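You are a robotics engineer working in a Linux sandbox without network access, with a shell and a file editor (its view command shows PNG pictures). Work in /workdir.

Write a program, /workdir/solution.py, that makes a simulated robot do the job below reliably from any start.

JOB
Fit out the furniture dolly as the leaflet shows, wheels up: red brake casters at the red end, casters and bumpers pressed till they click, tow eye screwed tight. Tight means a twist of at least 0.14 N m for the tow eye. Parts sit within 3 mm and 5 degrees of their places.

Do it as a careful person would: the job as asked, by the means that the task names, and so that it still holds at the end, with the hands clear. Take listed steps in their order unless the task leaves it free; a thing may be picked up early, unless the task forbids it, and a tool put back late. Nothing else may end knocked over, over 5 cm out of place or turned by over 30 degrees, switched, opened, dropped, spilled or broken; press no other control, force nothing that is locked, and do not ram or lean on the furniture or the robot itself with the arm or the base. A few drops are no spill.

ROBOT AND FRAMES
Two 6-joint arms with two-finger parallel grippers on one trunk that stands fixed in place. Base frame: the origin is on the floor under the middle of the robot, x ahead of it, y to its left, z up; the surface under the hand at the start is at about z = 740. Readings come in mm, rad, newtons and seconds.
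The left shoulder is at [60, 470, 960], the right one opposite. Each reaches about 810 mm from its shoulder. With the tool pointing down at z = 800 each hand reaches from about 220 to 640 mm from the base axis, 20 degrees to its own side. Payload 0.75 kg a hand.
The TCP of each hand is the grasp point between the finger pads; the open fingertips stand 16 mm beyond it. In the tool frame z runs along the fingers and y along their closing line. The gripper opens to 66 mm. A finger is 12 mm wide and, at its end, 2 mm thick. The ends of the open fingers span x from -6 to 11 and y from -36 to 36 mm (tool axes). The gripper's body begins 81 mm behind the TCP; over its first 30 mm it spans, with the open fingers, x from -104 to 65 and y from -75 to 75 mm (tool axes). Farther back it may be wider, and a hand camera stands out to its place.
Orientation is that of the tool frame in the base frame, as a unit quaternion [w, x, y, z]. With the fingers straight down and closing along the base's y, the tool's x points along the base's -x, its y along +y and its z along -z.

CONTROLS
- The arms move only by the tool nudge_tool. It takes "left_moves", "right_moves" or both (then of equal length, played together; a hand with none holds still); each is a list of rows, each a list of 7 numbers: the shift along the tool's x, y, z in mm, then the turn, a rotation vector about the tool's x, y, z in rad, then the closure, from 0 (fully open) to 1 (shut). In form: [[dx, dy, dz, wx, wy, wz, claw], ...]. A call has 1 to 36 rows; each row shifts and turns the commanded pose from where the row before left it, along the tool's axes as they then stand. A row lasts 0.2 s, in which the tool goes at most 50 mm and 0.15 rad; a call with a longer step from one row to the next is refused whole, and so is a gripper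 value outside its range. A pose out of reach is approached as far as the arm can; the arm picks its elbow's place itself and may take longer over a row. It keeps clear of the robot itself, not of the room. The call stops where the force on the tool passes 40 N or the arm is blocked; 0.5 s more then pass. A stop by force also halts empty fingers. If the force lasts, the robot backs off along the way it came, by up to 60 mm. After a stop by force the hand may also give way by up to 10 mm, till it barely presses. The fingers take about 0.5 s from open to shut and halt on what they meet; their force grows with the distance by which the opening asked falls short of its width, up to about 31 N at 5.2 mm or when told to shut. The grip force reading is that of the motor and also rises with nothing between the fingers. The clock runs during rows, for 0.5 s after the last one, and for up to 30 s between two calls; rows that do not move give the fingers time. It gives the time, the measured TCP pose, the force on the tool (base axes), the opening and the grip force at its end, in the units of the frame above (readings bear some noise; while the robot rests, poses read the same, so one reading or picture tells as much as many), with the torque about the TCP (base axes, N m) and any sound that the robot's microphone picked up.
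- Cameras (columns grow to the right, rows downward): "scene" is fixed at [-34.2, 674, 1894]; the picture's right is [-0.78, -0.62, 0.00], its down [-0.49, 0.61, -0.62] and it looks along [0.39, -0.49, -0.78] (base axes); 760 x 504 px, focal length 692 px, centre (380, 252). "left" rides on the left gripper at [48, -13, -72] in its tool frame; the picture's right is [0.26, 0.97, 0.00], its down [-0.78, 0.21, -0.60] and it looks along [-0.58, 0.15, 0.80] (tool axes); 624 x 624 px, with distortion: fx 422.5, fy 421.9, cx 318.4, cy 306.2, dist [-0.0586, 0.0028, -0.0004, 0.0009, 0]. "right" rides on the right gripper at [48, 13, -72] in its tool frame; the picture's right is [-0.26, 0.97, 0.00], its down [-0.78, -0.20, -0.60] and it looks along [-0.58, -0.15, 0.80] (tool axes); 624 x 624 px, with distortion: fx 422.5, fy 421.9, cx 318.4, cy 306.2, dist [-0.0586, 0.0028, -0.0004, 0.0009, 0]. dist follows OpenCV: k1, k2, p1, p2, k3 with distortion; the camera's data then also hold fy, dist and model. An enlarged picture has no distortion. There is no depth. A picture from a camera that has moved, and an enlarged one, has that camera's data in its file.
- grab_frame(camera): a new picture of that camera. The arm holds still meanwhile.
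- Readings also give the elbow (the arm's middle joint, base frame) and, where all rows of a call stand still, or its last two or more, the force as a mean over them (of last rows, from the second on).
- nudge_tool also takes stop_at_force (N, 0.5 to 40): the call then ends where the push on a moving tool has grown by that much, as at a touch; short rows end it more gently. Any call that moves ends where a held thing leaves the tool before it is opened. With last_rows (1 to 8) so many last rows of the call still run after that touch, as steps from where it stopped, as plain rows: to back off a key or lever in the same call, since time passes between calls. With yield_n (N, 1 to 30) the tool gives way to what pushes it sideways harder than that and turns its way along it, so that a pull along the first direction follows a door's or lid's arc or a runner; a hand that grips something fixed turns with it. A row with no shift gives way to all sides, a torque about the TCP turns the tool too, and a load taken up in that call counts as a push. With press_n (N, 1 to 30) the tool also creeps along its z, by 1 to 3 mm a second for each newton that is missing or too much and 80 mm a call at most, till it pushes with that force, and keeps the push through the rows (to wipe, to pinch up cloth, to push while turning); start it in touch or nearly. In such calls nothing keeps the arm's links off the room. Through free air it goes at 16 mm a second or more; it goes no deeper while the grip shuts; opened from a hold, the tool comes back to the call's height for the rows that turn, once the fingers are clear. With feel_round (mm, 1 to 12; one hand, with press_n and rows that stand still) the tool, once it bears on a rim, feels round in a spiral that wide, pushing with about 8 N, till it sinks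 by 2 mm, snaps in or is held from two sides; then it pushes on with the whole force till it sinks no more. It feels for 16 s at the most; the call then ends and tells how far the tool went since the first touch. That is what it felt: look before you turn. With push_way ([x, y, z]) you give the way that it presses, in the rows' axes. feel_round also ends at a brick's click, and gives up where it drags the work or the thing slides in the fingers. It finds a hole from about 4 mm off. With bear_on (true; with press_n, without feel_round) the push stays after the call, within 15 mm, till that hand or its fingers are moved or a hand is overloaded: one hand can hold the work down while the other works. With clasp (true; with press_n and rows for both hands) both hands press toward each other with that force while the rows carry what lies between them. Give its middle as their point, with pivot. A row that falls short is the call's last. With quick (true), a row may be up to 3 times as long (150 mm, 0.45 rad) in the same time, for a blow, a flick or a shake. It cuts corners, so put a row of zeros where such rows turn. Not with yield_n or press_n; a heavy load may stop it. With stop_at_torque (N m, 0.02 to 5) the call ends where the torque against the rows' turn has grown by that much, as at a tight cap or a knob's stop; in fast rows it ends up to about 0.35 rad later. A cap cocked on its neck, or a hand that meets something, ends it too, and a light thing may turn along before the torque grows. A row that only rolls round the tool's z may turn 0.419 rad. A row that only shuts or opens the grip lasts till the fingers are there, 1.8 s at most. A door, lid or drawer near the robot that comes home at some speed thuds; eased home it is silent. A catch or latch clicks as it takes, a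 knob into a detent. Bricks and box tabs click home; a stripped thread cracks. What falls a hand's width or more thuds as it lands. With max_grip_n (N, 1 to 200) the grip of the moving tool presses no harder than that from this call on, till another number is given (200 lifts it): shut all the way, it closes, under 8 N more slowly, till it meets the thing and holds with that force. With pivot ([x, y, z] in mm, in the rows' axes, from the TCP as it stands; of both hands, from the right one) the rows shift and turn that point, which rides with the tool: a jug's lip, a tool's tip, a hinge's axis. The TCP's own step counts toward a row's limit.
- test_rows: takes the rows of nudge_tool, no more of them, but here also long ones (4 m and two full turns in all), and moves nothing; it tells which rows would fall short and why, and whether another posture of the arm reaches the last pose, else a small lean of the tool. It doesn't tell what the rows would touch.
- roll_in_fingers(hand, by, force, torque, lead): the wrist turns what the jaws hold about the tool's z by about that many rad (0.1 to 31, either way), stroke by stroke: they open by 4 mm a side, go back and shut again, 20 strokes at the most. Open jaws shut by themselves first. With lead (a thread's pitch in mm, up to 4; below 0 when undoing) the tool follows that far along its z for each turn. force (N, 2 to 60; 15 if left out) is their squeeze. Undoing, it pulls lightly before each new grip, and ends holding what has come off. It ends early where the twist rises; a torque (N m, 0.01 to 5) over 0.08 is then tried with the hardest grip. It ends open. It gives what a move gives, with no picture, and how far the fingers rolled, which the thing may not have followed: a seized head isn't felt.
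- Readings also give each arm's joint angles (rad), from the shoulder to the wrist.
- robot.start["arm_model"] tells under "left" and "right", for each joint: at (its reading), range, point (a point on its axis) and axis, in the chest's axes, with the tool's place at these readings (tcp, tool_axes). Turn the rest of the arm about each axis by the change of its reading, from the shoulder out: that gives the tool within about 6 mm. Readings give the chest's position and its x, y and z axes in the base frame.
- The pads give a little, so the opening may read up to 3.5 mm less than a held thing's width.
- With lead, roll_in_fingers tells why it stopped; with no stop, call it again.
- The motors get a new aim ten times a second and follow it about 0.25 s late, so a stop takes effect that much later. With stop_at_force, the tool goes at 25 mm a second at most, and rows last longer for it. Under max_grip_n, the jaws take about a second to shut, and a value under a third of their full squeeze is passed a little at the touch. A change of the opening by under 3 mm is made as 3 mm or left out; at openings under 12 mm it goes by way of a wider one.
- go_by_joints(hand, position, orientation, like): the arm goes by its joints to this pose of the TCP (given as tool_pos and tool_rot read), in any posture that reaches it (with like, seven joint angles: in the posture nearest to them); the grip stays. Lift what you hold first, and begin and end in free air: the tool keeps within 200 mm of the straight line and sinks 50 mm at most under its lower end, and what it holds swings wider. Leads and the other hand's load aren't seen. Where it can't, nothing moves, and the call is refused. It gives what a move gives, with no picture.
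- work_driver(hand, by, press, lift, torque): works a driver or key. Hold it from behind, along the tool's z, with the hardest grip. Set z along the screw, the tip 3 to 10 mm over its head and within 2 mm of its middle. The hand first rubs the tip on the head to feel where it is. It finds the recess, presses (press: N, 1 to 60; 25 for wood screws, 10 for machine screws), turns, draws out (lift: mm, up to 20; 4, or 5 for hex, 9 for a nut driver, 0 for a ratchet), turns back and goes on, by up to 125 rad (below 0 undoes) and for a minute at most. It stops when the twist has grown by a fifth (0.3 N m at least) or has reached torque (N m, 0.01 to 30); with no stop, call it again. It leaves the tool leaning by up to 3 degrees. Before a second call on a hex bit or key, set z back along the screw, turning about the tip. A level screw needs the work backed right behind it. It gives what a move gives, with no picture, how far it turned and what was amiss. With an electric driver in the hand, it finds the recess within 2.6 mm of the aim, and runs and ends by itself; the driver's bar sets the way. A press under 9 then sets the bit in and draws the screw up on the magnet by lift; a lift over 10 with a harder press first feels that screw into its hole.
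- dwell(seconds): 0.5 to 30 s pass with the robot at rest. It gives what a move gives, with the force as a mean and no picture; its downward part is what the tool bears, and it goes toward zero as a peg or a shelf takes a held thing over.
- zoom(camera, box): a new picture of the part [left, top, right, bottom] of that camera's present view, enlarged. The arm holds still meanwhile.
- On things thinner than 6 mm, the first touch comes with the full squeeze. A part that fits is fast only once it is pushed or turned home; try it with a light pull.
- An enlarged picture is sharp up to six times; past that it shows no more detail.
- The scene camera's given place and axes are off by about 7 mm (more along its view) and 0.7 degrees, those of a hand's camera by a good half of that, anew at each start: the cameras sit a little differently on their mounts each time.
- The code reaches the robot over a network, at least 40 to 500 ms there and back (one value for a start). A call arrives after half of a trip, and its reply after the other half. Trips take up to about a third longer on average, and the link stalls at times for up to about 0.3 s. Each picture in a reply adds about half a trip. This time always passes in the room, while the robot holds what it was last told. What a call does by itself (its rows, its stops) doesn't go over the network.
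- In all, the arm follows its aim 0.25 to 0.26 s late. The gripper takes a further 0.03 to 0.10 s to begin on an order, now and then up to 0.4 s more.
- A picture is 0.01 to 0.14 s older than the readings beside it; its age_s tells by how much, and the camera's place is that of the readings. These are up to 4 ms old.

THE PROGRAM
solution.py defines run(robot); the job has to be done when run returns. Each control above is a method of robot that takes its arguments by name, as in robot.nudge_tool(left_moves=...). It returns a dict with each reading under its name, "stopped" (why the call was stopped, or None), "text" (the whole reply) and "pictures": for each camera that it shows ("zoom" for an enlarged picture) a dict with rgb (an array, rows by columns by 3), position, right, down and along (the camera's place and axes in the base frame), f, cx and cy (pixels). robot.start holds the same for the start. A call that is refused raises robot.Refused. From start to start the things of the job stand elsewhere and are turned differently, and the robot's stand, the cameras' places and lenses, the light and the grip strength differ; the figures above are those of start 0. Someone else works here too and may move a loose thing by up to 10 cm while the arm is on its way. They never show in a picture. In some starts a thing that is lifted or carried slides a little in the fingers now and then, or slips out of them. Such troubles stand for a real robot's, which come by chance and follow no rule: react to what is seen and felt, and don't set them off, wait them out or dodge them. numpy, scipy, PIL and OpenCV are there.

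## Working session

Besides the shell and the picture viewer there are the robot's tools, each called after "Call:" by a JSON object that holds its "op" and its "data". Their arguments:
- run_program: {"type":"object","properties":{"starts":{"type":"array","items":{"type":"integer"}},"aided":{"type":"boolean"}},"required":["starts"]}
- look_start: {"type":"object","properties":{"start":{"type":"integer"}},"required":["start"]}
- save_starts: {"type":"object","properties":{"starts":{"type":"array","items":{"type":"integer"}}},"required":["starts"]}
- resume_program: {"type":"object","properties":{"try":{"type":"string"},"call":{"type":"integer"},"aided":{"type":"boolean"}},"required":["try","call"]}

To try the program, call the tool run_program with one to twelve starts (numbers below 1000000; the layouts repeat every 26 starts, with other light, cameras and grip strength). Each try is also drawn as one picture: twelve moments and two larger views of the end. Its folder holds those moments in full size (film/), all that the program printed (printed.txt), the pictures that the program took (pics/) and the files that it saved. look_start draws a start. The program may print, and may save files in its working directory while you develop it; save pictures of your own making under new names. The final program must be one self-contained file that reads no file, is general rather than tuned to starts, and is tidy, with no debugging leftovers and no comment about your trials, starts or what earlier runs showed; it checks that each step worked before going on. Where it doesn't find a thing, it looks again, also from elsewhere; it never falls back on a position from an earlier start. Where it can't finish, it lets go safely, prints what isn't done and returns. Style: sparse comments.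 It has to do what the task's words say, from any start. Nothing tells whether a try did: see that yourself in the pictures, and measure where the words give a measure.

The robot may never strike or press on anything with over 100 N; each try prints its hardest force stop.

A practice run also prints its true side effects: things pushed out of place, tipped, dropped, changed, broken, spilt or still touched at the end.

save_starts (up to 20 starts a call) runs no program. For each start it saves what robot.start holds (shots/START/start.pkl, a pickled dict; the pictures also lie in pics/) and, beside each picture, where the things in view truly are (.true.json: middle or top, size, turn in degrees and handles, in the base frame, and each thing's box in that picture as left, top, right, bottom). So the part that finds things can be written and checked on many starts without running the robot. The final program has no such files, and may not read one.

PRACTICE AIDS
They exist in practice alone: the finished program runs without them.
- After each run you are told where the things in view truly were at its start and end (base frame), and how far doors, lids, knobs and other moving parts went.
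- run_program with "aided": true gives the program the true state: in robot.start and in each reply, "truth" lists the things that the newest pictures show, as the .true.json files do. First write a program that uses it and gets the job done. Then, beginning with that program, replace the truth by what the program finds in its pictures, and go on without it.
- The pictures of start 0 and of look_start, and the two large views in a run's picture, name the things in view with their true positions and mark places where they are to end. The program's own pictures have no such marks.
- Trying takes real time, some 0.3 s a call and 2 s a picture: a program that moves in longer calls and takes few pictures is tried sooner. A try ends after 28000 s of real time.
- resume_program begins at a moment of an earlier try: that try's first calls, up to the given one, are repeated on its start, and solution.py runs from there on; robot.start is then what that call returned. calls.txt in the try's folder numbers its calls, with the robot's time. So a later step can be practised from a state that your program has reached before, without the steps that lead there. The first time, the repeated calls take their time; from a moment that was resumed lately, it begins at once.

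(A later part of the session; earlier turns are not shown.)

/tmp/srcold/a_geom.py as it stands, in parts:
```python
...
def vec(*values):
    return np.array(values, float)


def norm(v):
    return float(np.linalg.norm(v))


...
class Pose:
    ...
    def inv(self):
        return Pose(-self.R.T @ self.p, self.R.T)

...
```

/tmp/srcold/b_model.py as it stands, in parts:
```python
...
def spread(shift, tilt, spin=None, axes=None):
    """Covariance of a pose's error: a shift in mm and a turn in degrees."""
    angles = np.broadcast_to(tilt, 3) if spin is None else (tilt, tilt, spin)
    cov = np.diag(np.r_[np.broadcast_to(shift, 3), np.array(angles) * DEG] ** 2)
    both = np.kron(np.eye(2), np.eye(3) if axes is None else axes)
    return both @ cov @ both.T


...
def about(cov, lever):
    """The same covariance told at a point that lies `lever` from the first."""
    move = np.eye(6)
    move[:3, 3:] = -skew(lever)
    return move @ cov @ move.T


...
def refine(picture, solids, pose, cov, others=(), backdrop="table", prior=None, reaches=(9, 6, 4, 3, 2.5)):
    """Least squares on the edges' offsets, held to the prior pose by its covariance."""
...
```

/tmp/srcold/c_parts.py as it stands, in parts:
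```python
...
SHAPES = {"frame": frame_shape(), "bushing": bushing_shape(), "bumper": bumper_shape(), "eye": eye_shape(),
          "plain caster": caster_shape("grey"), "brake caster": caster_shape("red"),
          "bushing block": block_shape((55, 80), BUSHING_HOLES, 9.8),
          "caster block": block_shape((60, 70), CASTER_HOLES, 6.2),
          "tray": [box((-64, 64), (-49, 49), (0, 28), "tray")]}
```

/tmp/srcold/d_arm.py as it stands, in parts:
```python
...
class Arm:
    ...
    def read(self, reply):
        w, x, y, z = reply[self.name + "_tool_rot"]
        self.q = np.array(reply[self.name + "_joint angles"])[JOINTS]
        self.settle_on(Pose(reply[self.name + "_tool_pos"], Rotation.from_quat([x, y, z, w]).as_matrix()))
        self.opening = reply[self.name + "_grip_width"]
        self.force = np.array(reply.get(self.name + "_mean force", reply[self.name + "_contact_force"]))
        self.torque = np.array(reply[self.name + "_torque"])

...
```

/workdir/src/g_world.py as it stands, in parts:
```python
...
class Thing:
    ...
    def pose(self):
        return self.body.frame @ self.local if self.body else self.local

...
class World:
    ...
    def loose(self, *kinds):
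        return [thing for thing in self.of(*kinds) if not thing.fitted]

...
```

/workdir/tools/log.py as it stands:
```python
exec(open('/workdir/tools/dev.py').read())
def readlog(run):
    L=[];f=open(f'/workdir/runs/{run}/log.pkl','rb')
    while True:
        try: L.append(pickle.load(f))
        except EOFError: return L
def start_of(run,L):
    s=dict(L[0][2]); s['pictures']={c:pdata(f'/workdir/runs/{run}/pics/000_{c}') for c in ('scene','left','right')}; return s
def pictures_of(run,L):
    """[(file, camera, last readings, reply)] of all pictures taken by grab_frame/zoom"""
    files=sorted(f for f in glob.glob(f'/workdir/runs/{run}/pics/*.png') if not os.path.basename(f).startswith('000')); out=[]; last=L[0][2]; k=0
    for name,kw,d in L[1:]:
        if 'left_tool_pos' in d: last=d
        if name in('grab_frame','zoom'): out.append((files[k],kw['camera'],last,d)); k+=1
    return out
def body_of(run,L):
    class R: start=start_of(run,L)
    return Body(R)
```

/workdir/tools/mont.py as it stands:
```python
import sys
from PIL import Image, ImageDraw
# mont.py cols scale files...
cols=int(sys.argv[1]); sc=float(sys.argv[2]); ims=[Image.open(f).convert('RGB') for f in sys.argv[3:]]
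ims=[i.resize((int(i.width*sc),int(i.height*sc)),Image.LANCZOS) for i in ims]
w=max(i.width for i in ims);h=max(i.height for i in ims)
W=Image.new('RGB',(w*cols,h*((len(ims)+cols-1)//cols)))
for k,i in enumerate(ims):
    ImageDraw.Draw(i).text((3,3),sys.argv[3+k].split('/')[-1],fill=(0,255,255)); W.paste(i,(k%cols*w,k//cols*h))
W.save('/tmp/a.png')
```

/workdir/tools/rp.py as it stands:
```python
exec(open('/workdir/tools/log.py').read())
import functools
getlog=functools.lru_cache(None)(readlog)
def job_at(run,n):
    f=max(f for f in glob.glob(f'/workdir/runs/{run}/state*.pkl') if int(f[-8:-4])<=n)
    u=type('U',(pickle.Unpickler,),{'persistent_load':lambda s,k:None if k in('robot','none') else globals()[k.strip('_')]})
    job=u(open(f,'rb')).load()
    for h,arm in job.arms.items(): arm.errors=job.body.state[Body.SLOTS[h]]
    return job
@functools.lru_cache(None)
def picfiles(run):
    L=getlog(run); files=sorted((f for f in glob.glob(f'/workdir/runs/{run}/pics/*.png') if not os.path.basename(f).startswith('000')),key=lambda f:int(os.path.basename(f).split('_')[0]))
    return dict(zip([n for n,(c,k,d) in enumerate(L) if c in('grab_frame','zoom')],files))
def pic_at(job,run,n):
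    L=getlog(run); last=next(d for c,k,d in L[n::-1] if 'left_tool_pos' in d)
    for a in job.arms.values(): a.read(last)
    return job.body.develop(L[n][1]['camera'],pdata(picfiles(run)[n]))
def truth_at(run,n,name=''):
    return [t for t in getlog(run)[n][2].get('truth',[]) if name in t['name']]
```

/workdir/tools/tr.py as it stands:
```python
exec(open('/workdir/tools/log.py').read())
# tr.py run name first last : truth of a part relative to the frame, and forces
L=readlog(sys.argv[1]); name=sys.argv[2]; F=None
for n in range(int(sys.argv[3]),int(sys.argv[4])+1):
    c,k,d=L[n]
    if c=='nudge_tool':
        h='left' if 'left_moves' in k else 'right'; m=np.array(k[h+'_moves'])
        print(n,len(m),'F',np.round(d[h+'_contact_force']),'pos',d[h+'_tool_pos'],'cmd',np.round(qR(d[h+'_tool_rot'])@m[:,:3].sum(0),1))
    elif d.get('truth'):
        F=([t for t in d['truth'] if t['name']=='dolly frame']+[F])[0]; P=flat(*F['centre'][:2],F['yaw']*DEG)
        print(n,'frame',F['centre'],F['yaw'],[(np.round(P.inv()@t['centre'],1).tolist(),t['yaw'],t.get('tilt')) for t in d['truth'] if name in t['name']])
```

```bash
cd /workdir; cut -c1-170 runs/014_start3/trace.txt | grep -v "^ *[0-9]* *[0-9]* *\. " | sed -n 18,175p
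```

```text
  18   54     eye(602,374,34|86/1)
  18   54     plain caster(501,-143,34|-5/0)
  18   54  left [ 0.2  0.2  0.  -1.6  1.   1.8] [ 4.5 -2.1  0.8 -1.5  0.7  0.5] [-0.2 -0.2 -0.2]
  18   54  right [-0.1 -0.1  0.  -0.8  0.4  1.7] [ 0.7  2.5 -1.9  2.7 -1.5 -2. ] [ 0.1 -0.2 -0.2]
  18   54  === fill bumper cpu 34
  18   54  cheapest seat[-152, 0] = (0.4 bumper(379,440,-0|97/0))
  18   54  take bumper(379,440,-0|97/0) True
  18   54   first  = (0.4 left grip-0)
  21   91   first  = (0.4 left grip-0)
  25   97   trim 1 [-1.5  0.3  0.2] -> [0.2 0.1 0.1]
  26   98   grip [31.5]
  28  100  next left = (0.4 goal (533,278,22|97/0) None)
  28  100  press_home L (533,278,22|97/0) seat[-152, 0]
  28  100   enter L (533,278,22|97/0)
  30  105    trim 0 [-0.2 -0.1  0.4] -> [-0.2 -0.1  0.4]
  32  107    lower to 18.7 f0: [ 0.2  1.2 17.8] 0.3deg F [ 2.5 -1.5  3.1] open 33.2
  33  108    lower to 13.8 f0: [-0.6  0.1 11.1] 0.1deg F [ 3.5 -0.6  4. ] open 33.2
  34  110    lower to 9.0 f0: [-0.7  0.   6.9] 0.1deg F [ 3.2 -0.6  3.9] open 33.2
  34  110   enter = (531,278,22|97/0)
  35  111   lower to 1.0 f4: [ 0.4 -0.1  1. ] 0.2deg F [ 5.2 -1.8 11.7] open 33.2
  36  113     HEARD snap
  36  113   lower to 0.5 f11: [ 0.7 -0.1 -0.1] 0.3deg F [10.4 -3.  16.9] open 33.2
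  39  116   sits L bumper(531,278,22|97/0) seat[-152, 0] = 0.0
  39  116  press_home = True
  39  116  === fill bumper cpu 36
  39  116  cheapest seat[152, 0] = (1.8 bumper(369,-115,-3|85/1))
  39  116  take bumper(369,-115,-3|85/1) True
  39  116   first  = (1.8 right grip38)
  42  126   first  = (1.8 right grip38)
  46  134   trim 1 [-2.   0.2  1.4] -> [-0.9 -0.1  0.6]
  47  135   grip [31.5]
  49  136  next right = (1.6 goal (571,-24,22|97/0) None)
  49  136  press_home R (571,-24,22|97/0) seat[152, 0]
  49  136   enter R (571,-24,22|97/0)
  53  144    trim 2 [ 4.7 -0.1  1. ] -> [ 0.  -0.4  0.3]
  55  146    lower to 19.3 f0: [-0.9  0.6 16. ] 0.2deg F [-11.5 -14.1   2. ] open 33.2
  56  148    lower to 12.0 f0: [ 0.5  1.  15.2] 0.4deg F [-0.6  2.2  8.3] open 33.2
  57  149    lower to 8.7 f0: [ 0.6  1.  15.1] 0.6deg F [-4.3 -0.6  9.4] open 33.2
  62  155    trim 3 [ 0.5  1.8 -1.6] -> [-0.2 -0.3  0.3]
  64  156    trim 1 [-1.1 -0.5 -0.6] -> [-0.4  0.1 -1.2]
  66  158    lower to 20.5 f0: [-1.6  1.  19.7] 0.2deg F [3.7 4.4 1.3] open 33.2
  67  160    lower to 15.7 f0: [ 0.3  1.3 17.9] 0.3deg F [-11.4 -12.8   2.9] open 33.2
  68  161    lower to 13.9 f0: [ 0.7  0.9 16. ] 0.4deg F [2.  1.4 3. ] open 33.2
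  69  163    lower to 12.0 f0: [ 0.3 -0.1 13.7] 0.2deg F [-5.4 -8.9  3.3] open 33.2
  70  164    lower to 9.7 f0: [ 0.4  0.5 10.4] 0.2deg F [-2.2 -4.7  3.6] open 33.2
  70  164   enter = (570,-24,20|98/0)
  71  166   lower to 1.0 f4: [-0.3 -0.5  3.8] 0.1deg F [-6.1 -8.3 10.8] open 33.2
  72  167   lower to 1.8 f11: [0.3 0.  3.8] 0.2deg F [-6.2 -8.4 16.7] open 33.2
  73  168   lower to 1.8 f17: [0.3 0.1 3.6] 0.3deg F [-0.8 -2.7 20.7] open 33.2
  74  170     HEARD snap
  74  170   lower to 1.6 f22: [ 0.4 -0.3  2.6] 0.3deg F [ 7.8  6.8 26. ] open 33.2
  77  173   sits R bumper(570,-24,20|98/0) seat[152, 0] = -1.0
  77  173  press_home = True
  77  173  === fill eye cpu 39
  77  173  cheapest seat[0, -82] = (0.5 eye(600,374,34|88/0))
  77  173  take eye(600,374,34|88/0) True
  77  173   first  = (0.5 left grip-0)
  80  184   first  = (0.5 left grip-0)
  84  191   trim 1 [0.5 0.9 1.8] -> [-0.5 -0.6 -0.3]
  85  192   grip [33.4]
  87  193  next left = (0.5 goal (468,116,41|-163/0) None)
  87  193  screw_in L (468,116,41|-163/0) seat[0, -82]
  91  202   trim 1 [-0.5 -0.5  1.1] -> [ 0.2 -0.3  1.9]
  93  204   lower to 11.2 f0: [ 1.4 -0.7 11.5] 1.5deg F [-12.8  10.3   1.3] open 33.4
  94  205   lower to 7.5 f0: [ 1.3 -0.8  8.4] 1.7deg F [ 5.4 -4.1  7.3] open 33.2
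  95  207   lower to 5.0 f0: [ 1.3 -0.9  8.2] 1.8deg F [ 4.6 -3.4 11.7] open 33.2
  96  208   lower to 2.5 f0: [ 1.3 -0.9  8.2] 1.8deg F [ 3.9 -2.8 11.3] open 33.2
 100  221   tighten L eye(469,115,48|-108/0) seat[0, -82]
 101  221    see_eye_in L eye(469,115,48|-108/0) seat[0, -82] = 5.8
 105  238    trim 2 [ 0.5  2.9 -3.6] -> [-0.8 -0.1 -2.1]
 106  240    grip [6.5]
 107  250    wind L 1.2 = False
 110  258    trim 1 [1.6 0.1 3.2] -> [-0.4 -0.7 -1.2]
 111  260    grip [5.2]
 112  268    wind L 1.2 = False
 116  278    trim 2 [0.4 1.6 1. ] -> [0.5 0.1 1.5]
 117  280    grip [5.0]
 118  287    wind L 1.2 = False
 122  297    trim 2 [ 1.  -1.2  1. ] -> [-0.4  0.4  2.1]
 123  299    grip [6.3]
 124  304    wind L 1.2 = False
 126  312    trim 0 [-0.8  1.  -0.4] -> [-0.8  1.  -0.4]
 127  314    grip [6.3]
 128  323    wind L 1.2 = False
 132  333    trim 2 [ 2.2 -0.4  2.1] -> [ 0.7 -0.4  1.3]
 133  335    grip [4.8]
 134  341    wind L 1.2 = False
 136  349    trim 0 [ 0.5 -0.  -0.7] -> [ 0.5 -0.  -0.7]
 137  351    grip [5.0]
 138  357    wind L 1.2 = False
 142  367    trim 2 [-2.9  2.1 -3.7] -> [ 0.9 -1.1  0.8]
 143  368    grip [5.2]
 144  377    wind L 1.2 = False
 147  386    trim 1 [-1.1  2.1 -1.8] -> [ 0.2 -0.6 -1.6]
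 148  388    grip [6.1]
 149  393    wind L 1.2 = False
 151  401    trim 0 [-0.4  0.8 -0.1] -> [-0.4  0.8 -0.1]
 152  402    grip [6.7]
 153  411    wind L 1.3 = False
 156  420    trim 1 [2.2 0.8 0.4] -> [ 0.2 -0.4  0.4]
 157  422    grip [5.0]
 158  424       STOPPED stopped in row 6 (left hand): the torque grew by the amount asked; the commanded pose is n
 189  461       STOPPED stopped in row 5 (left hand): the torque grew by the amount asked; the commanded pose is n
 216  493       STOPPED stopped in row 2 (left hand): the held thing left the tool; the commanded pose is now the 
 220  499    wind L 1.3 = False
 222  507    trim 0 [ 0.6  0.5 -0.8] -> [ 0.6  0.5 -0.8]
 223  509    grip [0.0]
 225  511    see_eye_in L eye(469,116,41|69/0) seat[0, -82] = None
 227  514   tighten = False
 227  514  screw_in = False
 227  514  === fill eye cpu 42
 227  514  cheapest seat[0, -82] = (0.5 eye(469,116,41|69/0))
 227  514  take eye(469,116,41|69/0) True
 227  514   first  = (0.5 left grip-0)
 229  519  !! Trouble take the eye is not where it was
 229  519  empty_hands 
 231  523  === fill eye cpu 43
 233  526  scene_views 
 238  533  scene_views = 
 285  646  empty_hands 
 287  650  === fill eye cpu 67
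 289  654  scene_views 
 294  661  scene_views = 
 342  780    STOPPED stopped in row 7 (right hand): the force on the tool passed its limit at 40 N (the reading
 342  780  empty_hands 
 344  783  === fill eye cpu 92
 346  787  scene_views 
 351  794  scene_views = 
 400  918  empty_hands 
 402  922  === fill eye cpu 120
 404  926  scene_views 
 409  933  scene_views = 
 458 1055  empty_hands 
 460 1059  === fill eye cpu 148
 462 1063  scene_views 
 467 1070  scene_views = 
 516 1190  empty_hands 
 518 1194  === fill eye cpu 175
 520 1198  scene_views 
 525 1206  scene_views = 
 571 1321    STOPPED stopped in row 7 (right hand): the force on the tool passed its limit at 40 N (the reading
 571 1321  empty_hands 
 573 1324  === fill eye cpu 200
 575 1328  scene_views 
 580 1335  scene_views = 
 628 1454    STOPPED stopped in row 5 (right hand): the force on the tool passed its limit at 40 N (the reading
 628 1454  empty_hands 
 630 1457  === fill eye cpu 225
 632 1461  scene_views 
 637 1468  scene_views = 
 686 1591  empty_hands 
 688 1595  empty_hands 
 691 1601  END cpu 252
```

```bash
cd /workdir; cut -c1-170 runs/014_start1/trace.txt | grep -v "^ *[0-9]* *[0-9]* *\. [^e]" | awk '/=== fill eye/{f=1} f' | sed -n 1,110p
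```

```text
 101  210  === fill eye cpu 39
 101  210   first  = (4.4 left grip18)
 101  210  cheapest seat[0, -82] = (4.4 eye(540,281,34|90/0))
 101  210  take eye(540,281,34|90/0) True
 101  210   first  = (4.4 left grip18)
 104  220   . eye 0.98/187 moved [0.1 0.9 0. ] 1deg true[2, 5, 0]/0
 104  220   . eye 0.96/188 moved [ 0.  0. -0.] 0deg true[2, 5, 0]/0
 104  220   first  = (4.4 left grip18)
 106  223   . eye 0.97/275 moved [ 0.1 -0.2 -0.2] 1deg true[2, 5, 1]/0
 108  226   trim 1 [ 1.2 -0.5  2.8] -> [-0.3  0.7  0.5]
 109  228   grip [33.2]
 111  229   . eye 0.78/245 moved [0.5 0.4 0.1] 1deg true[2, 5, 1]/1
 111  229  next left = (3.9 rest (261,-91,41|30/0) None)
 111  229  set_down L (261,-91,41|30/0)
 111  229   stand_in L (261,-91,41|30/0)
 111  229    enter L (261,-91,41|30/0)
 113  234     . eye 0.82/253 moved [ 0.   0.2 -0. ] 2deg true[3, 3, 1]/2
 117  238     trim 4 [ 1.5 -2.5 -0. ] -> [-0.1 -0.1 -0.2]
 118  238     . eye 0.82/264 moved [ 0.1 -0.2 -0.5] 1deg true[2, 3, 1]/3
 119  240     lower to 13.1 f0: [1.6 2.6 8.6] 0.3deg F [  5.  -14.2  -2.7] open 33.2
 120  241     lower to 4.6 f0: [-1.   1.   3.8] 0.4deg F [0.4 0.6 2.1] open 33.2
 120  241    enter = (261,-90,40|30/0)
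 121  242    lower to 2.0 f0: [0.3 0.3 1.6] 0.2deg F [ 0.1 -1.1  3.1] open 33.2
 123  245  take eye(261,-90,40|30/0) True
 123  245   first  = (0.4 right grip-0)
 126  256   . eye 0.44/159 moved [  9.1 -12.6  -0.4] 1deg true[-1, 6, -7]/51
 126  256   . eye 0.44/159 moved [  9.1 -12.6  -0.4] 1deg true[-1, 6, -7]/51
 126  256   . eye 0.80/134 moved [ 26.4 -44.6  -0.1] 120deg true[-9, 16, -1]/51
 126  256   first  = (5.0 right grip50)
 129  267   . eye 0.51/189 moved [ 0.4  6.4 -0.4] 1deg true[-9, 10, 0]/51
 130  269  !! Trouble take the eye is not between the fingers
 130  269  empty_hands 
 132  271  === fill eye cpu 41
 132  271   first  = (5.3 right grip-50)
 132  271  cheapest seat[0, -82] = (5.3 eye(289,-121,51|60/100))
 132  271  take eye(289,-121,51|60/100) True
 132  271   first  = (5.3 right grip-50)
 134  277   . eye 0.75/148 moved [-3.2 -2.   0.1] 15deg true[-8, 15, -1]/51
 134  277   . eye 0.76/143 moved [3.4 4.3 0. ] 15deg true[-9, 14, -1]/51
 134  277   . eye 0.80/168 moved [ 28.3 -20.5   0.1] 60deg true[-9, 8, -1]/51
 134  277   . eye 0.71/144 moved [  2.8 -27.3  -0. ] 136deg true[-8, 15, -1]/51
 134  277   first  = (6.3 right grip50)
 137  287   . eye 0.49/199 moved [1.1 1.4 0.1] 19deg true[-9, 2, -1]/51
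 138  289  !! Trouble take the eye is not between the fingers
 138  289  empty_hands 
 140  292  === fill eye cpu 43
 140  292   first  = (6.5 right grip-50)
 140  292  cheapest seat[0, -82] = (6.5 eye(290,-97,51|120/100))
 140  292  take eye(290,-97,51|120/100) True
 140  292   first  = (6.5 right grip-50)
 142  298   . eye 0.38/157 moved [ 4.   1.1 -0.2] 15deg true[-12, 3, -1]/51
 142  298   . eye 0.38/157 moved [ 4.   1.1 -0.2] 15deg true[-12, 3, -1]/51
 142  298  !! Trouble take the eye is not where it was
 142  298  empty_hands 
 144  301  === fill eye cpu 44
 146  304  . eye 0.57/20 moved [-39.2 -45.    0. ] 120deg true[-520, -294, 40]/51
 146  304  scene_views 
 151  310  scene_views = 
 161  335  . eye 0.52/62 moved [-20.   -8.2  -0.1] 45deg true[-503, -231, 40]/51
 165  343  . eye 0.54/47 moved [ -7.1 -10.6  -0. ] 45deg true[-531, -261, 40]/51
 165  343  . eye 0.59/49 moved [20.5 -8.8 -0.3] 45deg true[-548, -139, 41]/51
 167  346  . eye 0.51/64 moved [  1.9 -17.8  -0.3] 43deg true[-518, -137, 41]/51
 167  346  . eye 0.53/57 moved [-35.8  -9.3  -0.2] 1deg true[-501, -264, 41]/51
 169  349  . eye 0.56/71 moved [ -4.2 -17.6  -0.2] 44deg true[-512, -128, 40]/51
 169  349  . eye 0.60/51 moved [29.6 13.7  0.4] 14deg true[-537, -219, 40]/51
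 177  368  . eye 0.55/16 moved [  8.  -21.3   0. ] 29deg true[17, -127, 40]/51
 181  380  . eye 0.57/27 moved [-49.7 -60.5  -0.3] 104deg true[-519, -306, 41]/51
 181  380  . eye 0.53/26 moved [ 6.3 -6.3 -0.4] 104deg true[-568, -231, 41]/51
 181  380  . eye 0.61/65 moved [  0.1 -24.6   0.4] 140deg true[-431, 56, 40]/51
 181  380  . eye 0.64/64 moved [-3.1 20.1  0.4] 42deg true[-429, -78, 40]/51
 183  385  . eye 0.53/22 moved [-41.3 -45.4   0. ] 121deg true[-524, -315, 40]/51
 189  397  . eye 0.54/20 moved [-24.6 -43.8   0.1] 120deg true[-534, -228, 40]/51
 195  409  . eye 0.57/24 moved [-16.2 -32.1   0.1] 149deg true[-533, -214, 40]/51
 197  412  . eye 0.54/57 moved [-34.2   5.7   0.3] 45deg true[-444, 310, 40]/51
 199  416  empty_hands 
 201  420  === fill eye cpu 65
 203  425  scene_views 
 208  432  scene_views = 
 220  465  . eye 0.56/55 moved [-19.6 -18.9   0. ] 45deg true[-518, -227, 40]/51
 226  476  . eye 0.54/44 moved [-9.5 -9.7 -0.2] 47deg true[-530, -262, 40]/51
 226  476  . eye 0.59/47 moved [ 17.9 -11.8  -0.3] 44deg true[-547, -138, 41]/51
 228  480  . eye 0.54/55 moved [-35.8  -8.9   0.1] 1deg true[-502, -264, 40]/51
 228  480  . eye 0.54/63 moved [  3.4 -19.2  -0.3] 43deg true[-520, -137, 41]/51
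 230  483  . eye 0.53/67 moved [ -0.8 -18.1  -0.3] 45deg true[-516, -126, 41]/51
 230  483  . eye 0.59/52 moved [30.3 12.3  0.5] 15deg true[-542, -218, 40]/51
 238  500  . eye 0.73/130 moved [  7.6 -56.    0.3] 180deg true[-3, 21, -1]/51
 240  503  . eye 0.51/28 moved [-24.3 -20.2  -0. ] 105deg true[-544, -315, 40]/51
 242  507  . eye 0.61/30 moved [-53.2 -61.   -0.4] 121deg true[-514, -304, 41]/51
 242  507  . eye 0.58/25 moved [ 6.6 -3.6 -0.4] 105deg true[-568, -234, 41]/51
 242  507  . eye 0.63/57 moved [ -1.8 -21.8   0.3] 136deg true[-432, 63, 40]/51
 244  512  . eye 0.63/25 moved [-49.  -63.1  -0.1] 121deg true[-512, -290, 40]/51
 244  512  . eye 0.51/21 moved [-18.4 -35.1   0.1] 121deg true[-538, -197, 40]/51
 248  519  . eye 0.53/42 moved [-18.1 -22.5   0.1] 90deg true[-494, -181, 40]/51
 248  519  . eye 0.52/72 moved [  2.7 -26.5  -0.3] 153deg true[-433, 91, 41]/51
 250  524  . eye 0.57/23 moved [-24.1 -50.5  -0.1] 120deg true[-535, -228, 40]/51
 256  536  . eye 0.65/19 moved [-32.8 -16.9  -0.2] 120deg true[-523, -229, 40]/51
 258  539  . eye 0.55/53 moved [-37.8   5.7   0.1] 44deg true[-444, 310, 40]/51
 260  542  cheapest seat[0, -82] = (0.4 eye(264,-93,41|34/0))
 260  542  take eye(264,-93,41|34/0) True
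 260  542   first  = (0.4 right grip-0)
 262  548   . eye 0.46/178 moved [ 8.3 -5.2  0.1] 7deg true[-5, 1, -8]/51
 262  548   . eye 0.46/178 moved [ 8.3 -5.2  0.1] 7deg true[-5, 1, -8]/51
 262  548  !! Trouble take the eye is not where it was
 262  548  empty_hands 
 264  551  === fill eye cpu 87
 266  553  . eye 0.53/17 moved [  6.4 -48.7  -0.4] 91deg true[-91, -500, 41]/51
 266  553  scene_views 
 271  560  scene_views = 
 287  593  . eye 0.52/58 moved [31.9 21.4 -0.6] 11deg true[-537, -237, 41]/51
 299  624  . eye 0.56/29 moved [-52.3 -61.6  -0.2] 105deg true[-519, -308, 40]/51
```

```bash
cd /workdir; cut -c1-170 runs/014_start12/trace.txt | awk '/=== fill/{f=1} f' | sed -n 1,150p
```

```text
  18   54  === fill bumper cpu 41
  18   54  cheapest seat[-152, 0] = (0.0 bumper(308,212,-1|87/0))
  18   54  take bumper(308,212,-1|87/0) True
  18   54   first  = (0.0 left grip15)
  21   94   . bushing block 0.99/320 moved [ 0.1 -0.1 -0.5] 0deg true[0, 3, 0]/0
  21   94   . bumper 1.00/299 moved [ 0.  -0.6 -0.9] 0deg true[1, 2, 2]/0
  21   94   . bumper 1.00/299 moved [ 0.  -0.  -0.1] 0deg true[1, 2, 2]/0
  21   94   first  = (0.0 left grip15)
  23   98   . bumper 0.89/439 moved [-0.8 -0.9  0.6] 1deg true[1, 3, 1]/0
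  24  100   trim 0 [ 0.2 -0.7  1.2] -> [ 0.2 -0.7  1.2]
  25  102   grip [31.8]
  27  103   . bumper 0.65/298 moved [0.5 0.9 1.5] 1deg true[1, 2, 1]/0
  27  103   . bumper 0.65/299 moved [0.5 0.9 1.5] 1deg true[1, 2, 1]/0
  27  103   . bumper 0.65/296 moved [-8.1  1.1 -1.2] 34deg true[1, 2, 1]/0
  27  103  next left = (0.0 goal (455,159,22|91/0) None)
  27  103  press_home L (455,159,22|91/0) seat[-152, 0]
  27  103   enter L (455,159,22|91/0)
  29  108    . frame 0.97/100 moved [-1.8 -0.3 -0.4] 0deg true[3, 3, 0]/0
  29  108    . bumper 0.83/384 moved [-0.  -0.7 -0.3] 1deg true[1, 3, 1]/1
  33  113    trim 4 [ 0.5  0.3 -2.6] -> [-0.4  0.2  2. ]
  34  113    . frame 0.92/96 moved [-1.2 -0.2 -0.4] 0deg true[3, 3, 0]/0
  34  113    . bumper 0.84/392 moved [-0.   0.1  0. ] 0deg true[1, 3, 0]/1
  35  115    lower to 17.5 f0: [-0.6 -0.8 17.2] 0.0deg F [ 1.8 -3.4 11.4] open 33.1
  36  117    lower to 13.2 f0: [-0.4 -0.9 17.1] 0.3deg F [-3.6 -0.2 16.1] open 33.1
  37  118    lower to 10.6 f0: [-0.2 -1.1 17. ] 0.3deg F [-7.5  2.9 18.7] open 33.1
  39  120    . frame 0.94/93 moved [-1.   0.  -0.3] 0deg true[3, 3, 0]/0
  39  120    . bumper 0.84/389 moved [-0.1 -0.   0. ] 0deg true[1, 3, 1]/1
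  44  127    trim 5 [ 1.8 -0.5 -3.7] -> [ 0.3 -0.3 -0.9]
  45  127    . frame 0.90/89 moved [-2.2 -0.1 -0.4] 0deg true[4, 3, 0]/0
  45  127    . bumper 0.84/391 moved [ 0. -0. -0.] 0deg true[2, 3, 0]/1
  46  128    trim 1 [-1.1 -0.3 -1.6] -> [-0.1 -0.3 -1.7]
  47  128    . frame 0.91/91 moved [ 0.7 -0.1  0.2] 0deg true[2, 3, 0]/0
  47  128    . bumper 0.84/390 moved [-0. -0. -0.] 0deg true[1, 3, 0]/1
  52  136    trim 5 [-1.1 -0.2 -1.8] -> [-0.5 -1.  -1.6]
  53  136    . frame 0.92/92 moved [-0.2 -0.2 -0. ] 0deg true[3, 3, 0]/0
  53  136    . bumper 0.84/390 moved [-0. -0.  0.] 0deg true[2, 3, 1]/0
  58  142    trim 5 [ 0.  -1.1 -1.7] -> [-1.   1.1 -1.2]
  59  144    lower to 20.2 f0: [ 0.4 -0.5 21. ] 0.3deg F [-0.9 -0.6  2.5] open 33.1
  60  145    lower to 17.0 f0: [ 0.6  0.5 18.8] 0.2deg F [ 0.6 -0.2 10. ] open 33.1
  61  147    lower to 14.8 f0: [ 0.6  0.5 18.8] 0.2deg F [-1.5  2.4 10.3] open 33.1
  62  148    lower to 12.3 f0: [ 0.9  0.3 18.8] 0.5deg F [-1.6  1.9 14.4] open 33.1
  64  150    . frame 0.91/93 moved [-0.1  0.1 -0.2] 0deg true[3, 3, 0]/0
  64  150    . bumper 0.84/387 moved [-0.2  0.   0. ] 1deg true[1, 3, 1]/1
  69  157    trim 5 [ 2.3 -1.7 -3.9] -> [0.5 0.  0.6]
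  70  157    . frame 0.94/96 moved [-0.6 -0.2  0.6] 0deg true[3, 3, -1]/0
  70  157    . bumper 0.84/388 moved [-0.  -0.1  0. ] 0deg true[2, 3, 0]/1
  75  164    trim 5 [-0.9 -0.   0.7] -> [ 0.1 -0.5 -0.2]
  76  164    . frame 0.94/95 moved [-0.7  0.1  0.5] 0deg true[4, 3, 0]/0
  76  164    . bumper 0.85/392 moved [-0. -0. -0.] 0deg true[2, 3, 0]/1
  77  166    lower to 19.3 f0: [-0.7  0.8 19.5] 0.3deg F [-8.4  8.4  1.8] open 33.1
  78  167    lower to 15.5 f0: [ 1.2 -1.4 19.4] 0.5deg F [-12.2  10.9   9.1] open 33.1
  79  169    lower to 12.9 f0: [ 1.4 -1.7 19.4] 0.3deg F [-0.1  0.3 13.2] open 33.1
  81  170    . frame 0.93/99 moved [ 0.7 -0.1 -0.1] 0deg true[2, 3, 0]/0
  81  170    . bumper 0.83/383 moved [-0.1 -0.   0. ] 0deg true[1, 3, 0]/1
  86  177    trim 5 [ 0.9 -1.3 -3. ] -> [-0.9  0.2 -2. ]
  87  177    . frame 0.90/96 moved [-0.1 -0.  -0.3] 0deg true[3, 3, 0]/0
  87  177    . bumper 0.84/384 moved [-0.  -0.2 -3.9] 1deg true[2, 3, 0]/1
  88  179    lower to 17.1 f0: [-0.4 -2.6 19.3] 0.3deg F [-7.9  8.3  1.5] open 33.1
  89  181    lower to 15.3 f0: [ 0.2 -3.  19. ] 0.4deg F [-1.  -2.1 11. ] open 33.1
  90  182    lower to 12.5 f0: [ 0.5 -2.9 19.1] 0.6deg F [-4.2  0.5 12.4] open 33.1
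  92  184    . frame 0.95/115 moved [ 0.1  0.1 -0. ] 0deg true[2, 3, 0]/0
  92  184    . bumper 0.84/384 moved [-0.   0.1 -0. ] 0deg true[1, 3, 1]/0
  98  192    trim 5 [-0.3 -1.  -0. ] -> [-2.   2.5 -2.9]
  99  192    . frame 0.93/91 moved [-0.8 -0.2  0.3] 0deg true[3, 3, 0]/0
  99  192    . bumper 0.85/388 moved [-0.  0.  0.] 0deg true[1, 3, 0]/0
 101  195    trim 2 [-3.   2.4 -3.1] -> [ 0.3 -0.3  1.9]
 102  195    . frame 0.97/105 moved [ 0.3  0.3 -0. ] 0deg true[2, 3, 0]/0
 102  195    . bumper 0.83/381 moved [-0.  0.  0.] 0deg true[1, 3, 0]/0
 103  197    lower to 17.0 f0: [-0.6 -1.1 20.2] 0.2deg F [-2.9  1.2 10.6] open 33.1
 104  199    lower to 13.7 f0: [ 0.6 -1.5 20. ] 0.2deg F [-4.2  1.2 16.4] open 33.1
 106  200    . frame 0.96/91 moved [-2.1  0.   0.2] 1deg true[4, 3, 0]/0
 106  200    . bumper 0.85/385 moved [-0.1 -0.1 -0. ] 1deg true[2, 3, 0]/0
 112  209    trim 5 [-0.8  0.9 -0.4] -> [ 0.5  0.7 -0.2]
 113  209    . frame 0.95/111 moved [ 0.3 -0.1 -0. ] 0deg true[2, 3, 0]/0
 113  209    . bumper 0.83/379 moved [-0.  -0.1  0.1] 0deg true[2, 3, 1]/1
 114  210    trim 1 [ 0.5  0.7 -0.2] -> [ 0.5  0.3 -0.3]
 115  210    . frame 0.94/104 moved [ 0.2 -0.1  0.1] 0deg true[3, 3, 0]/0
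 115  210    . bumper 0.83/379 moved [-0.  0.  0.] 0deg true[2, 3, 1]/1
 116  213    lower to 19.3 f0: [ 1.5 -0.4 19.7] 0.1deg F [ 0.9 -2.5  8.2] open 33.1
 117  214    lower to 15.7 f0: [ 1.9 -0.4 19.5] 0.6deg F [-0.5 -2.5 16.7] open 33.1
 118  216    lower to 13.0 f0: [ 2.1 -0.5 19.5] 0.9deg F [-0.4 -2.1 18.5] open 33.1
 120  217    . frame 0.97/117 moved [-0.6  0.3 -0.1] 0deg true[3, 3, 0]/0
 120  217    . bumper 0.84/380 moved [-0.3  0.   0. ] 1deg true[1, 2, 0]/0
 124  223    trim 3 [ 3.6 -0.8  0.3] -> [-0.1  0.3 -0.1]
 125  223    . frame 0.93/99 moved [ 0.2 -0.3 -0. ] 0deg true[3, 3, 0]/0
 125  223    . bumper 0.83/378 moved [-0.   0.   0.1] 0deg true[1, 3, 1]/0
 126  225    lower to 19.2 f0: [ 1.8  0.2 19.5] 0.4deg F [ 0.4 -1.4 10. ] open 33.1
 127  226    lower to 15.5 f0: [ 2.1  0.  19.2] 0.4deg F [-2.   1.4 16.5] open 33.1
 128  228    lower to 12.7 f0: [ 2.3 -0.1 19.2] 0.8deg F [-2.3  2.1 16.8] open 33.1
 129  229   !! Trouble enter the bumper does not go into its hole
 129  229  empty_hands 
 131  232   lay_down L
 133  238    lower to 49.1 f0: [-49.1 160.1  73.7] 2.0deg F [ 1.  -2.8 -6.7] open 33.1
 134  240    lower to 67.2 f0: [-50.8 162.3  75.2] 1.4deg F [ 0.3 -0.  -6.2] open 33.1
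 135  242      HEARD thud
 136  243      HEARD thud
 138  246  === fill bumper cpu 47
 138  246   first  = (inf left grip54)
 138  246   first  = (inf left grip54)
 138  246  cheapest seat[152, 0] = (inf bumper(297,-333,0|0/0))
 138  246  shift_frame seat[152, 0] inf
 138  246    first  = (inf left grip54)
 138  246    first  = (inf left grip54)
 138  246   cheapest seat[152, 0] = (inf bumper(297,-333,0|0/0))
 138  246   cheapest seat[152, 0] = (0.0 bumper(297,-333,0|0/0))
 138  246   take bushing(303,20,29|-0/0) False
 138  246    first  = (0.0 left grip-0)
 140  253    . bushing 0.94/89 moved [-1.3  0.2  0.6] 0deg true[2, 3, -2]/0
 140  253    . bushing 0.89/85 moved [0.1 0.1 0.2] 0deg true[2, 3, -2]/0
 140  253    first  = (0.0 left grip0)
 143  266    . bushing 0.81/131 moved [-0.5 -0.3 -0.7] 1deg true[3, 3, -1]/0
 145  270    trim 1 [1.6 0.5 2. ] -> [-0.4 -0.6  1.3]
 146  271    grip [26.1]
 148  273    . bushing 0.57/78 moved [-0.3 -0.6  0.5] 1deg true[3, 3, -1]/1
 148  273    . bushing 0.56/76 moved [-0.3 -0.7  0.7] 1deg true[3, 3, -1]/1
 148  273    . bushing 0.56/77 moved [-1.4 -3.9 -0.5] 36deg true[3, 3, -1]/1
 148  273   next left = (0.0 goal (279,216,28|0/0) None)
 148  273   set_down L (279,216,28|0/0)
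 150  276    . bushing 0.61/83 moved [-0.   0.  -0.2] 0deg true[1, 2, 0]/1
 150  276    . bushing 0.61/84 moved [-0.   0.1 -0.2] 0deg true[1, 2, 0]/1
 150  276    . bushing 0.60/82 moved [-1.2 -2.9 -0.9] 35deg true[1, 2, 0]/1
 151  279    trim 1 [ 0.5  1.  -6.3] -> [-1.3  0.4 -1.3]
 152  280    lower to 7.3 f0: [ 1.  -0.1  6.4] 0.0deg F [ 0.9 -0.5  3.5] open 26.1
 153  282    lower to 2.4 f0: [-0.9  1.3  1.5] 0.2deg F [ 1.5 -1.2  4.3] open 26.1
 154  283    lower to -2.5 f0: [ 0.6 -0.5  0.5] 0.1deg F [-5.4  7.4 11.6] open 26.1
 155  285    lower to -6.0 f0: [ 1.2 -1.4 -0.3] 0.5deg F [ 0.3 -0.2 24.9] open 26.0
 157  289   slide_frame (455,6,0|-89/0)->(380,6,0|-82/0)['(-78,82,-699|-0/148)', '(73,-82,-696|180/180)']
 159  293    . frame 0.99/485 moved [-0.1  0.3  0.6] 1deg true[3, 3, -1]/0
 161  296    trim 1 [ 1.  -1.   0.5] -> [-0.4  0.2  0.9]
 162  297    trim 0 [0.1 0.8 2.5] -> [0.1 0.8 2.5]
 164  303    . frame 0.97/577 moved [ 0.2 -0.3  0. ] 0deg true[2, 3, 0]/0
 168  309    trim 3 [1.  2.2 2.9] -> [-0.2 -1.  -0.2]
 170  312    trim 1 [0.8 0.8 3.4] -> [-0.5 -0.4 -1.2]
 171  313    grip [54.8, 54.8]
 177  326    . frame 1.00/478 moved [ 0.9  1.1 -0.4] 0deg true[2, 3, 0]/0
 178  326    . frame 0.99/536 moved [ 0.8 -0.5  0.7] 0deg true[2, 4, -1]/0
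 179  334  shift_frame = True
 179  334  === fill bumper cpu 52
 179  334  cheapest seat[152, 0] = (0.3 bumper(297,-333,0|0/0))
 179  334  take bumper(297,-333,0|0/0) True
 179  334   first  = (0.3 right grip28)
 181  338   . bumper 0.08/23 moved [-6.8 15.4  7.8] 0deg true[11, 89, -8]/0
 181  338   . bumper 0.87/158 moved [-1.9  2.   0.5] 1deg true[3, 1, 0]/0
 181  338   . plain caster 0.71/102 moved [-2.9 -2.5  0.5] 1deg true[3, 2, 0]/93
 181  338   . bumper 0.09/23 moved [-16.5  23.5  -0.3] 13deg true[20, 80, 0]/0
 181  338  !! Trouble take the bumper is not where it was
 181  338  empty_hands 
 183  344  === fill bumper cpu 53
 185  346  scene_views 
 190  354  scene_views = 
```

```bash
cd /workdir; python3 tools/tr.py 014_start12 bumper 28 130 | grep frame | cut -c1-120; python3 tools/mont.py 3 0.7 runs/014_start12/v0034.jpg runs/014_start12/v0045.jpg runs/014_start12/v0102.jpg runs/014_start9/v0110.jpg runs/014_start9/v0037.jpg runs/014_start3/v0054.jpg
```

```text
29 frame [458.0, 9.0, 760.0] -89.0 [([-152.0, -1.3, 61.0], -89.0, 1), ([235.2, -161.1, 13.0], -11.0, 0)]
34 frame [458.0, 9.0, 760.0] -89.0 [([-152.0, -1.3, 56.0], -89.0, 1), ([235.2, -161.1, 13.0], -11.0, 0)]
39 frame [458.0, 9.0, 760.0] -89.0 [([-153.1, -3.3, 61.0], -89.0, 1), ([235.2, -161.1, 13.0], -11.0, 0)]
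45 frame [458.0, 9.0, 760.0] -89.0 [([-152.0, -1.3, 58.0], -90.0, 1), ([235.2, -161.1, 13.0], -11.0, 0)]
47 frame [458.0, 9.0, 760.0] -89.0 [([-152.1, -3.3, 58.0], -90.0, 1), ([235.2, -161.1, 13.0], -11.0, 0)]
53 frame [458.0, 9.0, 760.0] -89.0 [([-153.1, -3.3, 58.0], -89.0, 0), ([235.2, -161.1, 13.0], -11.0, 0)]
64 frame [458.0, 9.0, 760.0] -89.0 [([-154.1, -4.3, 60.0], -90.0, 1), ([235.2, -161.1, 13.0], -11.0, 0)]
70 frame [458.0, 9.0, 760.0] -89.0 [([-152.1, -2.3, 55.0], -90.0, 1), ([235.2, -161.1, 13.0], -11.0, 0)]
76 frame [458.0, 9.0, 760.0] -89.0 [([-153.1, -3.3, 56.0], -90.0, 1), ([235.2, -161.1, 13.0], -11.0, 0)]
81 frame [458.0, 9.0, 760.0] -89.0 [([-153.2, -7.3, 59.0], -89.0, 1), ([235.2, -161.1, 13.0], -11.0, 0)]
87 frame [458.0, 9.0, 760.0] -89.0 [([-152.1, -5.3, 54.0], -90.0, 1), ([235.2, -161.1, 13.0], -11.0, 0)]
92 frame [458.0, 9.0, 760.0] -89.0 [([-152.1, -4.3, 63.0], -90.0, 0), ([235.2, -161.1, 13.0], -11.0, 0)]
99 frame [458.0, 9.0, 760.0] -89.0 [([-151.1, -2.4, 58.0], -90.0, 0), ([235.2, -161.1, 13.0], -11.0, 0)]
102 frame [458.0, 9.0, 760.0] -89.0 [([-154.1, -6.3, 53.0], -90.0, 0), ([235.2, -161.1, 13.0], -11.0, 0)]
106 frame [458.0, 9.0, 760.0] -89.0 [([-152.1, -5.3, 61.0], -90.0, 0), ([235.2, -161.1, 13.0], -11.0, 0)]
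113 frame [458.0, 9.0, 760.0] -89.0 [([-150.1, -6.4, 56.0], -90.0, 1), ([235.2, -161.1, 13.0], -11.0, 0)]
115 frame [458.0, 9.0, 760.0] -89.0 [([-150.1, -6.4, 56.0], -90.0, 1), ([235.2, -161.1, 13.0], -11.0, 0)]
120 frame [458.0, 9.0, 760.0] -89.0 [([-152.1, -6.3, 61.0], -90.0, 0), ([235.2, -161.1, 13.0], -11.0, 0)]
125 frame [458.0, 9.0, 760.0] -89.0 [([-152.2, -7.3, 56.0], -90.0, 0), ([235.2, -161.1, 13.0], -11.0, 0)]
```

View /tmp/a.png

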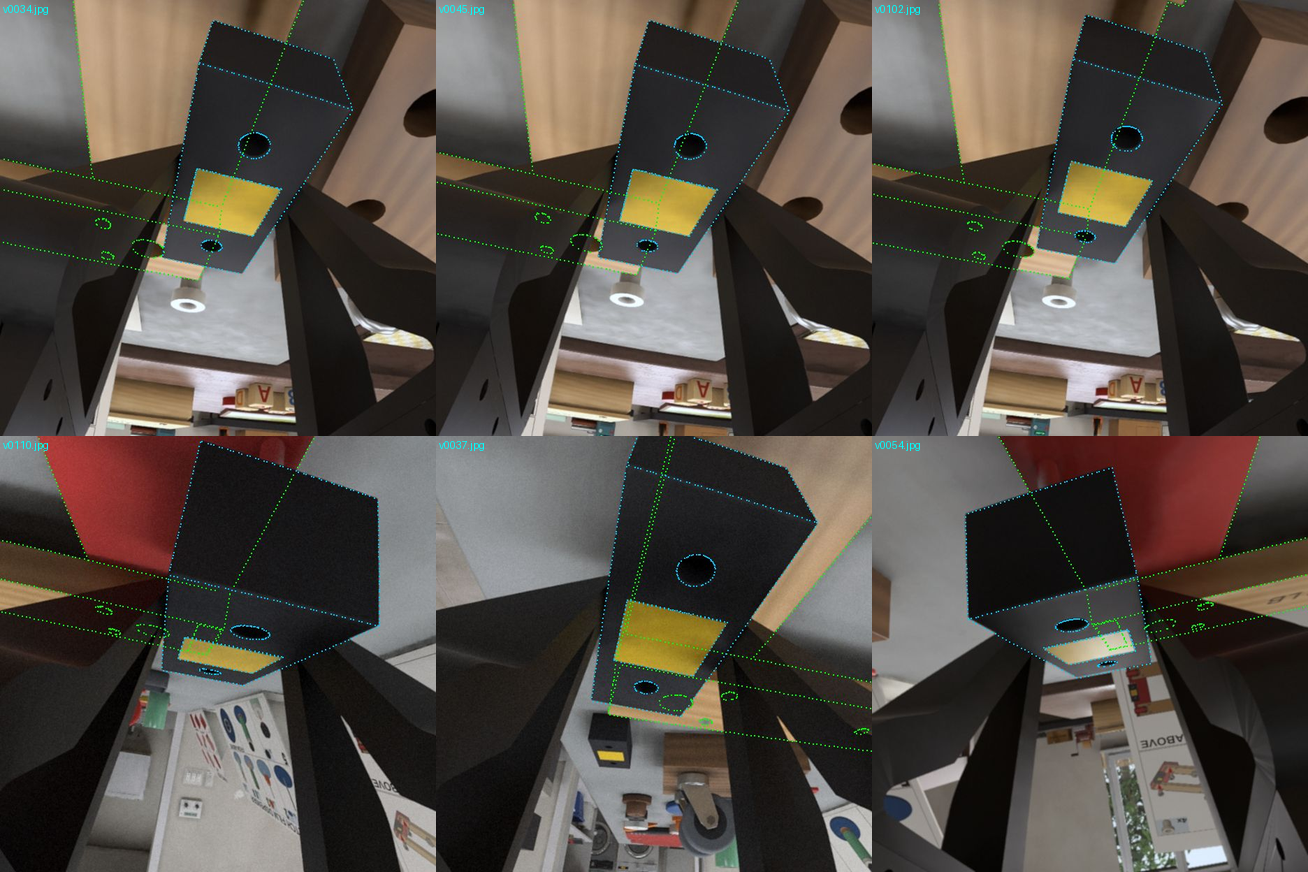

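```bash
cd /workdir; cat tools/log.py | head -20; cat tools/dev.py; python3 - <<'E'
exec(open('tools/rp.py').read())
for run,n in (('014_start12',29),('014_start9',100),('014_start9',29),('014_start3',51)):
    job=job_at(run,n); 
    try: pic=pic_at(job,run,n)
    except KeyError: print('no pic',run,n); continue
    fr=job.body.frame
    thing=min(job.world.loose('bumper'),key=lambda t:norm(t.pose.p-job.arms[pic.camera].shoulder))
    cov=about(spread(4,1),fr.p-pic.pose.p)
    fit=refine(pic,SHAPES['frame'],fr,cov,[])
    seat=min((fr@vec(s*152,0,22) for s in(1,-1)),key=lambda p:norm(p-pic.pose.p))
    post=about(np.linalg.inv(fit.information+np.linalg.inv(cov)),seat-fr.p)
    post2=about(np.linalg.inv(fit.information+np.linalg.inv(about(spread(4,.2),fr.p-pic.pose.p))),seat-fr.p)
    print(run,n,fit.score,fit.count,np.sqrt(np.diag(post))[:3].round(2).tolist(),np.sqrt(np.diag(post2))[:3].round(2).tolist(),(fit.pose@(fr.inv()@seat)-seat).round(2).tolist(), np.sqrt(np.diag(job.body.cov)).round(4).tolist()[:15])
E
```

```text
exec(open('/workdir/tools/dev.py').read())
def readlog(run):
    L=[];f=open(f'/workdir/runs/{run}/log.pkl','rb')
    while True:
        try: L.append(pickle.load(f))
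        except EOFError: return L
def start_of(run,L):
    s=dict(L[0][2]); s['pictures']={c:pdata(f'/workdir/runs/{run}/pics/000_{c}') for c in ('scene','left','right')}; return s
def pictures_of(run,L):
    """[(file, camera, last readings, reply)] of all pictures taken by grab_frame/zoom"""
    files=sorted(f for f in glob.glob(f'/workdir/runs/{run}/pics/*.png') if not os.path.basename(f).startswith('000')); out=[]; last=L[0][2]; k=0
    for name,kw,d in L[1:]:
        if 'left_tool_pos' in d: last=d
        if name in('grab_frame','zoom'): out.append((files[k],kw['camera'],last,d)); k+=1
    return out
def body_of(run,L):
    class R: start=start_of(run,L)
    return Body(R)
import glob,json,pickle,sys,time,os
from PIL import Image
for _f in sorted(glob.glob(os.environ.get('SRC','/workdir/src')+'/[a-z]_*.py')): exec(compile(open(_f).read(),_f,'exec'))
np.set_printoptions(precision=2,suppress=True,linewidth=220)
def pdata(path):
    path=path.replace('.png',''); j=json.load(open(path+'.json')); j['rgb']=np.array(Image.open(path+'.png').convert('RGB')); return j
def load(path): return Picture(pdata(path))
def draw(pic,items,scale=1,img=None,others=()):
    img=cv2.resize(np.clip(pic.rgb,0,255).astype(np.uint8),None,fx=scale,fy=scale,interpolation=cv2.INTER_CUBIC) if img is None else img
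    for it in items:
        solids,pose=it[:2]; col=it[2] if len(it)>2 else (0,255,0)
        e=Edges(pic,solids,pose,others,3.0)
        for p,l in zip(e.pixels,e.loose):
            x,y=np.rint((p+.5)*scale-.5).astype(int)
            img[max(y,0):y+2,max(x,0):x+2]=(0,200,255) if l else col
    return img
def sheet(ims,cols,scale=1,path='/tmp/a.png'):
    ims=[cv2.resize(i,None,fx=scale,fy=scale,interpolation=cv2.INTER_AREA) for i in ims]
    h=max(i.shape[0] for i in ims);w=max(i.shape[1] for i in ims)
    W=np.zeros((h*(-(-len(ims)//cols)),w*cols,3),np.uint8)
    for k,i in enumerate(ims): W[k//cols*h:k//cols*h+i.shape[0],k%cols*w:k%cols*w+i.shape[1]]=i
    Image.fromarray(W).save(path)
def qR(q): return Rotation.from_quat([q[1],q[2],q[3],q[0]]).as_matrix()
def truth(s):
    T={}
    for c in('scene','left','right'):
        for t in json.load(open(f'/workdir/shots/{s}/pics/000_{c}.true.json'))['things']: T[(t['name'],tuple(t['centre']))]=t
    return list(T.values())
def darkmask(p,k=21):
    p.hidden=cv2.dilate(cv2.morphologyEx(((p.rgb.max(2)<62)&(np.ptp(p.rgb,axis=2)<14)).astype(np.uint8),cv2.MORPH_OPEN,np.ones((k,k),np.uint8)),np.ones((9,9),np.uint8))>0
def merit(pic,solids,pose,others=(),backdrop='table'):
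    e=Edges(pic,solids,pose,others,1.5,backdrop)
    if not len(e.points): return 0,0
    v=np.clip(e.response(pic,e.pixels[:,None],1.0)[:,0],0,2)
    return float(v@e.weight),float(e.weight@pic.shows(e.pixels))
def tune(shape,g,views,steps,rounds=2,cov=None):
    # views: list of [pic,pose,others]
    for r in range(rounds):
        for k,st in steps.items():
            vals=g[k]+st*np.arange(-4,5); sc=[]
            for v in vals:
                S=shape({**g,k:v}); m=np.array([merit(p,S,P,o) for p,P,o in views]).sum(0); sc.append(m[0]-0.5*m[1])
            sc=ndimage.gaussian_filter1d(np.array(sc),0.8,mode='nearest'); i=sc.argmax(); d=0
            if 0<i<8: d=.5*(sc[i+1]-sc[i-1])/(2*sc[i]-sc[i-1]-sc[i+1])
            g[k]=round(float(vals[i]+d*st),2)
        S=shape(g)
        for v in views: v[1]=refine(v[0],S,v[1],spread(10,4) if cov is None else cov,v[2],reaches=(4,3,2.5)).pose
        print(g,flush=True)
    return g
014_start12 29 0.49063404014547723 100.18747099770644 [1.34, 0.1, 0.54] [0.78, 0.07, 0.24] [-1.54, -0.21, -0.74] [0.0058, 0.0056, 0.0079, 0.0017, 0.0084, 0.0071, 4.609, 3.7014, 3.2594, 0.4132, 0.3239, 0.334, 0.0016, 0.0033, 0.0041]
014_start9 100 0.4419615167000346 141.33929304067107 [0.07, 0.73, 0.34] [0.06, 0.47, 0.2] [-0.38, -1.04, -1.0] [0.005, 0.0039, 0.004, 0.0013, 0.0028, 0.0056, 4.1061, 3.3051, 1.4549, 0.3193, 0.2488, 0.2933, 0.0012, 0.0032, 0.0041]
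014_start9 29 0.42233130345141007 155.92471723426058 [0.36, 0.65, 0.48] [0.21, 0.62, 0.37] [-0.32, -0.27, -0.26] [0.006, 0.0056, 0.0075, 0.0017, 0.0083, 0.0073, 4.5795, 3.7472, 3.346, 0.3869, 0.3066, 0.3074, 0.0016, 0.0033, 0.0041]
014_start3 51 0.4863104145022177 144.62871727295953 [0.2, 0.07, 0.25] [0.17, 0.07, 0.18] [0.57, -0.84, -1.11] [0.0058, 0.005, 0.0076, 0.0016, 0.0077, 0.0065, 4.4453, 3.6878, 2.8347, 0.3743, 0.3122, 0.3372, 0.0015, 0.0033, 0.0041]
```

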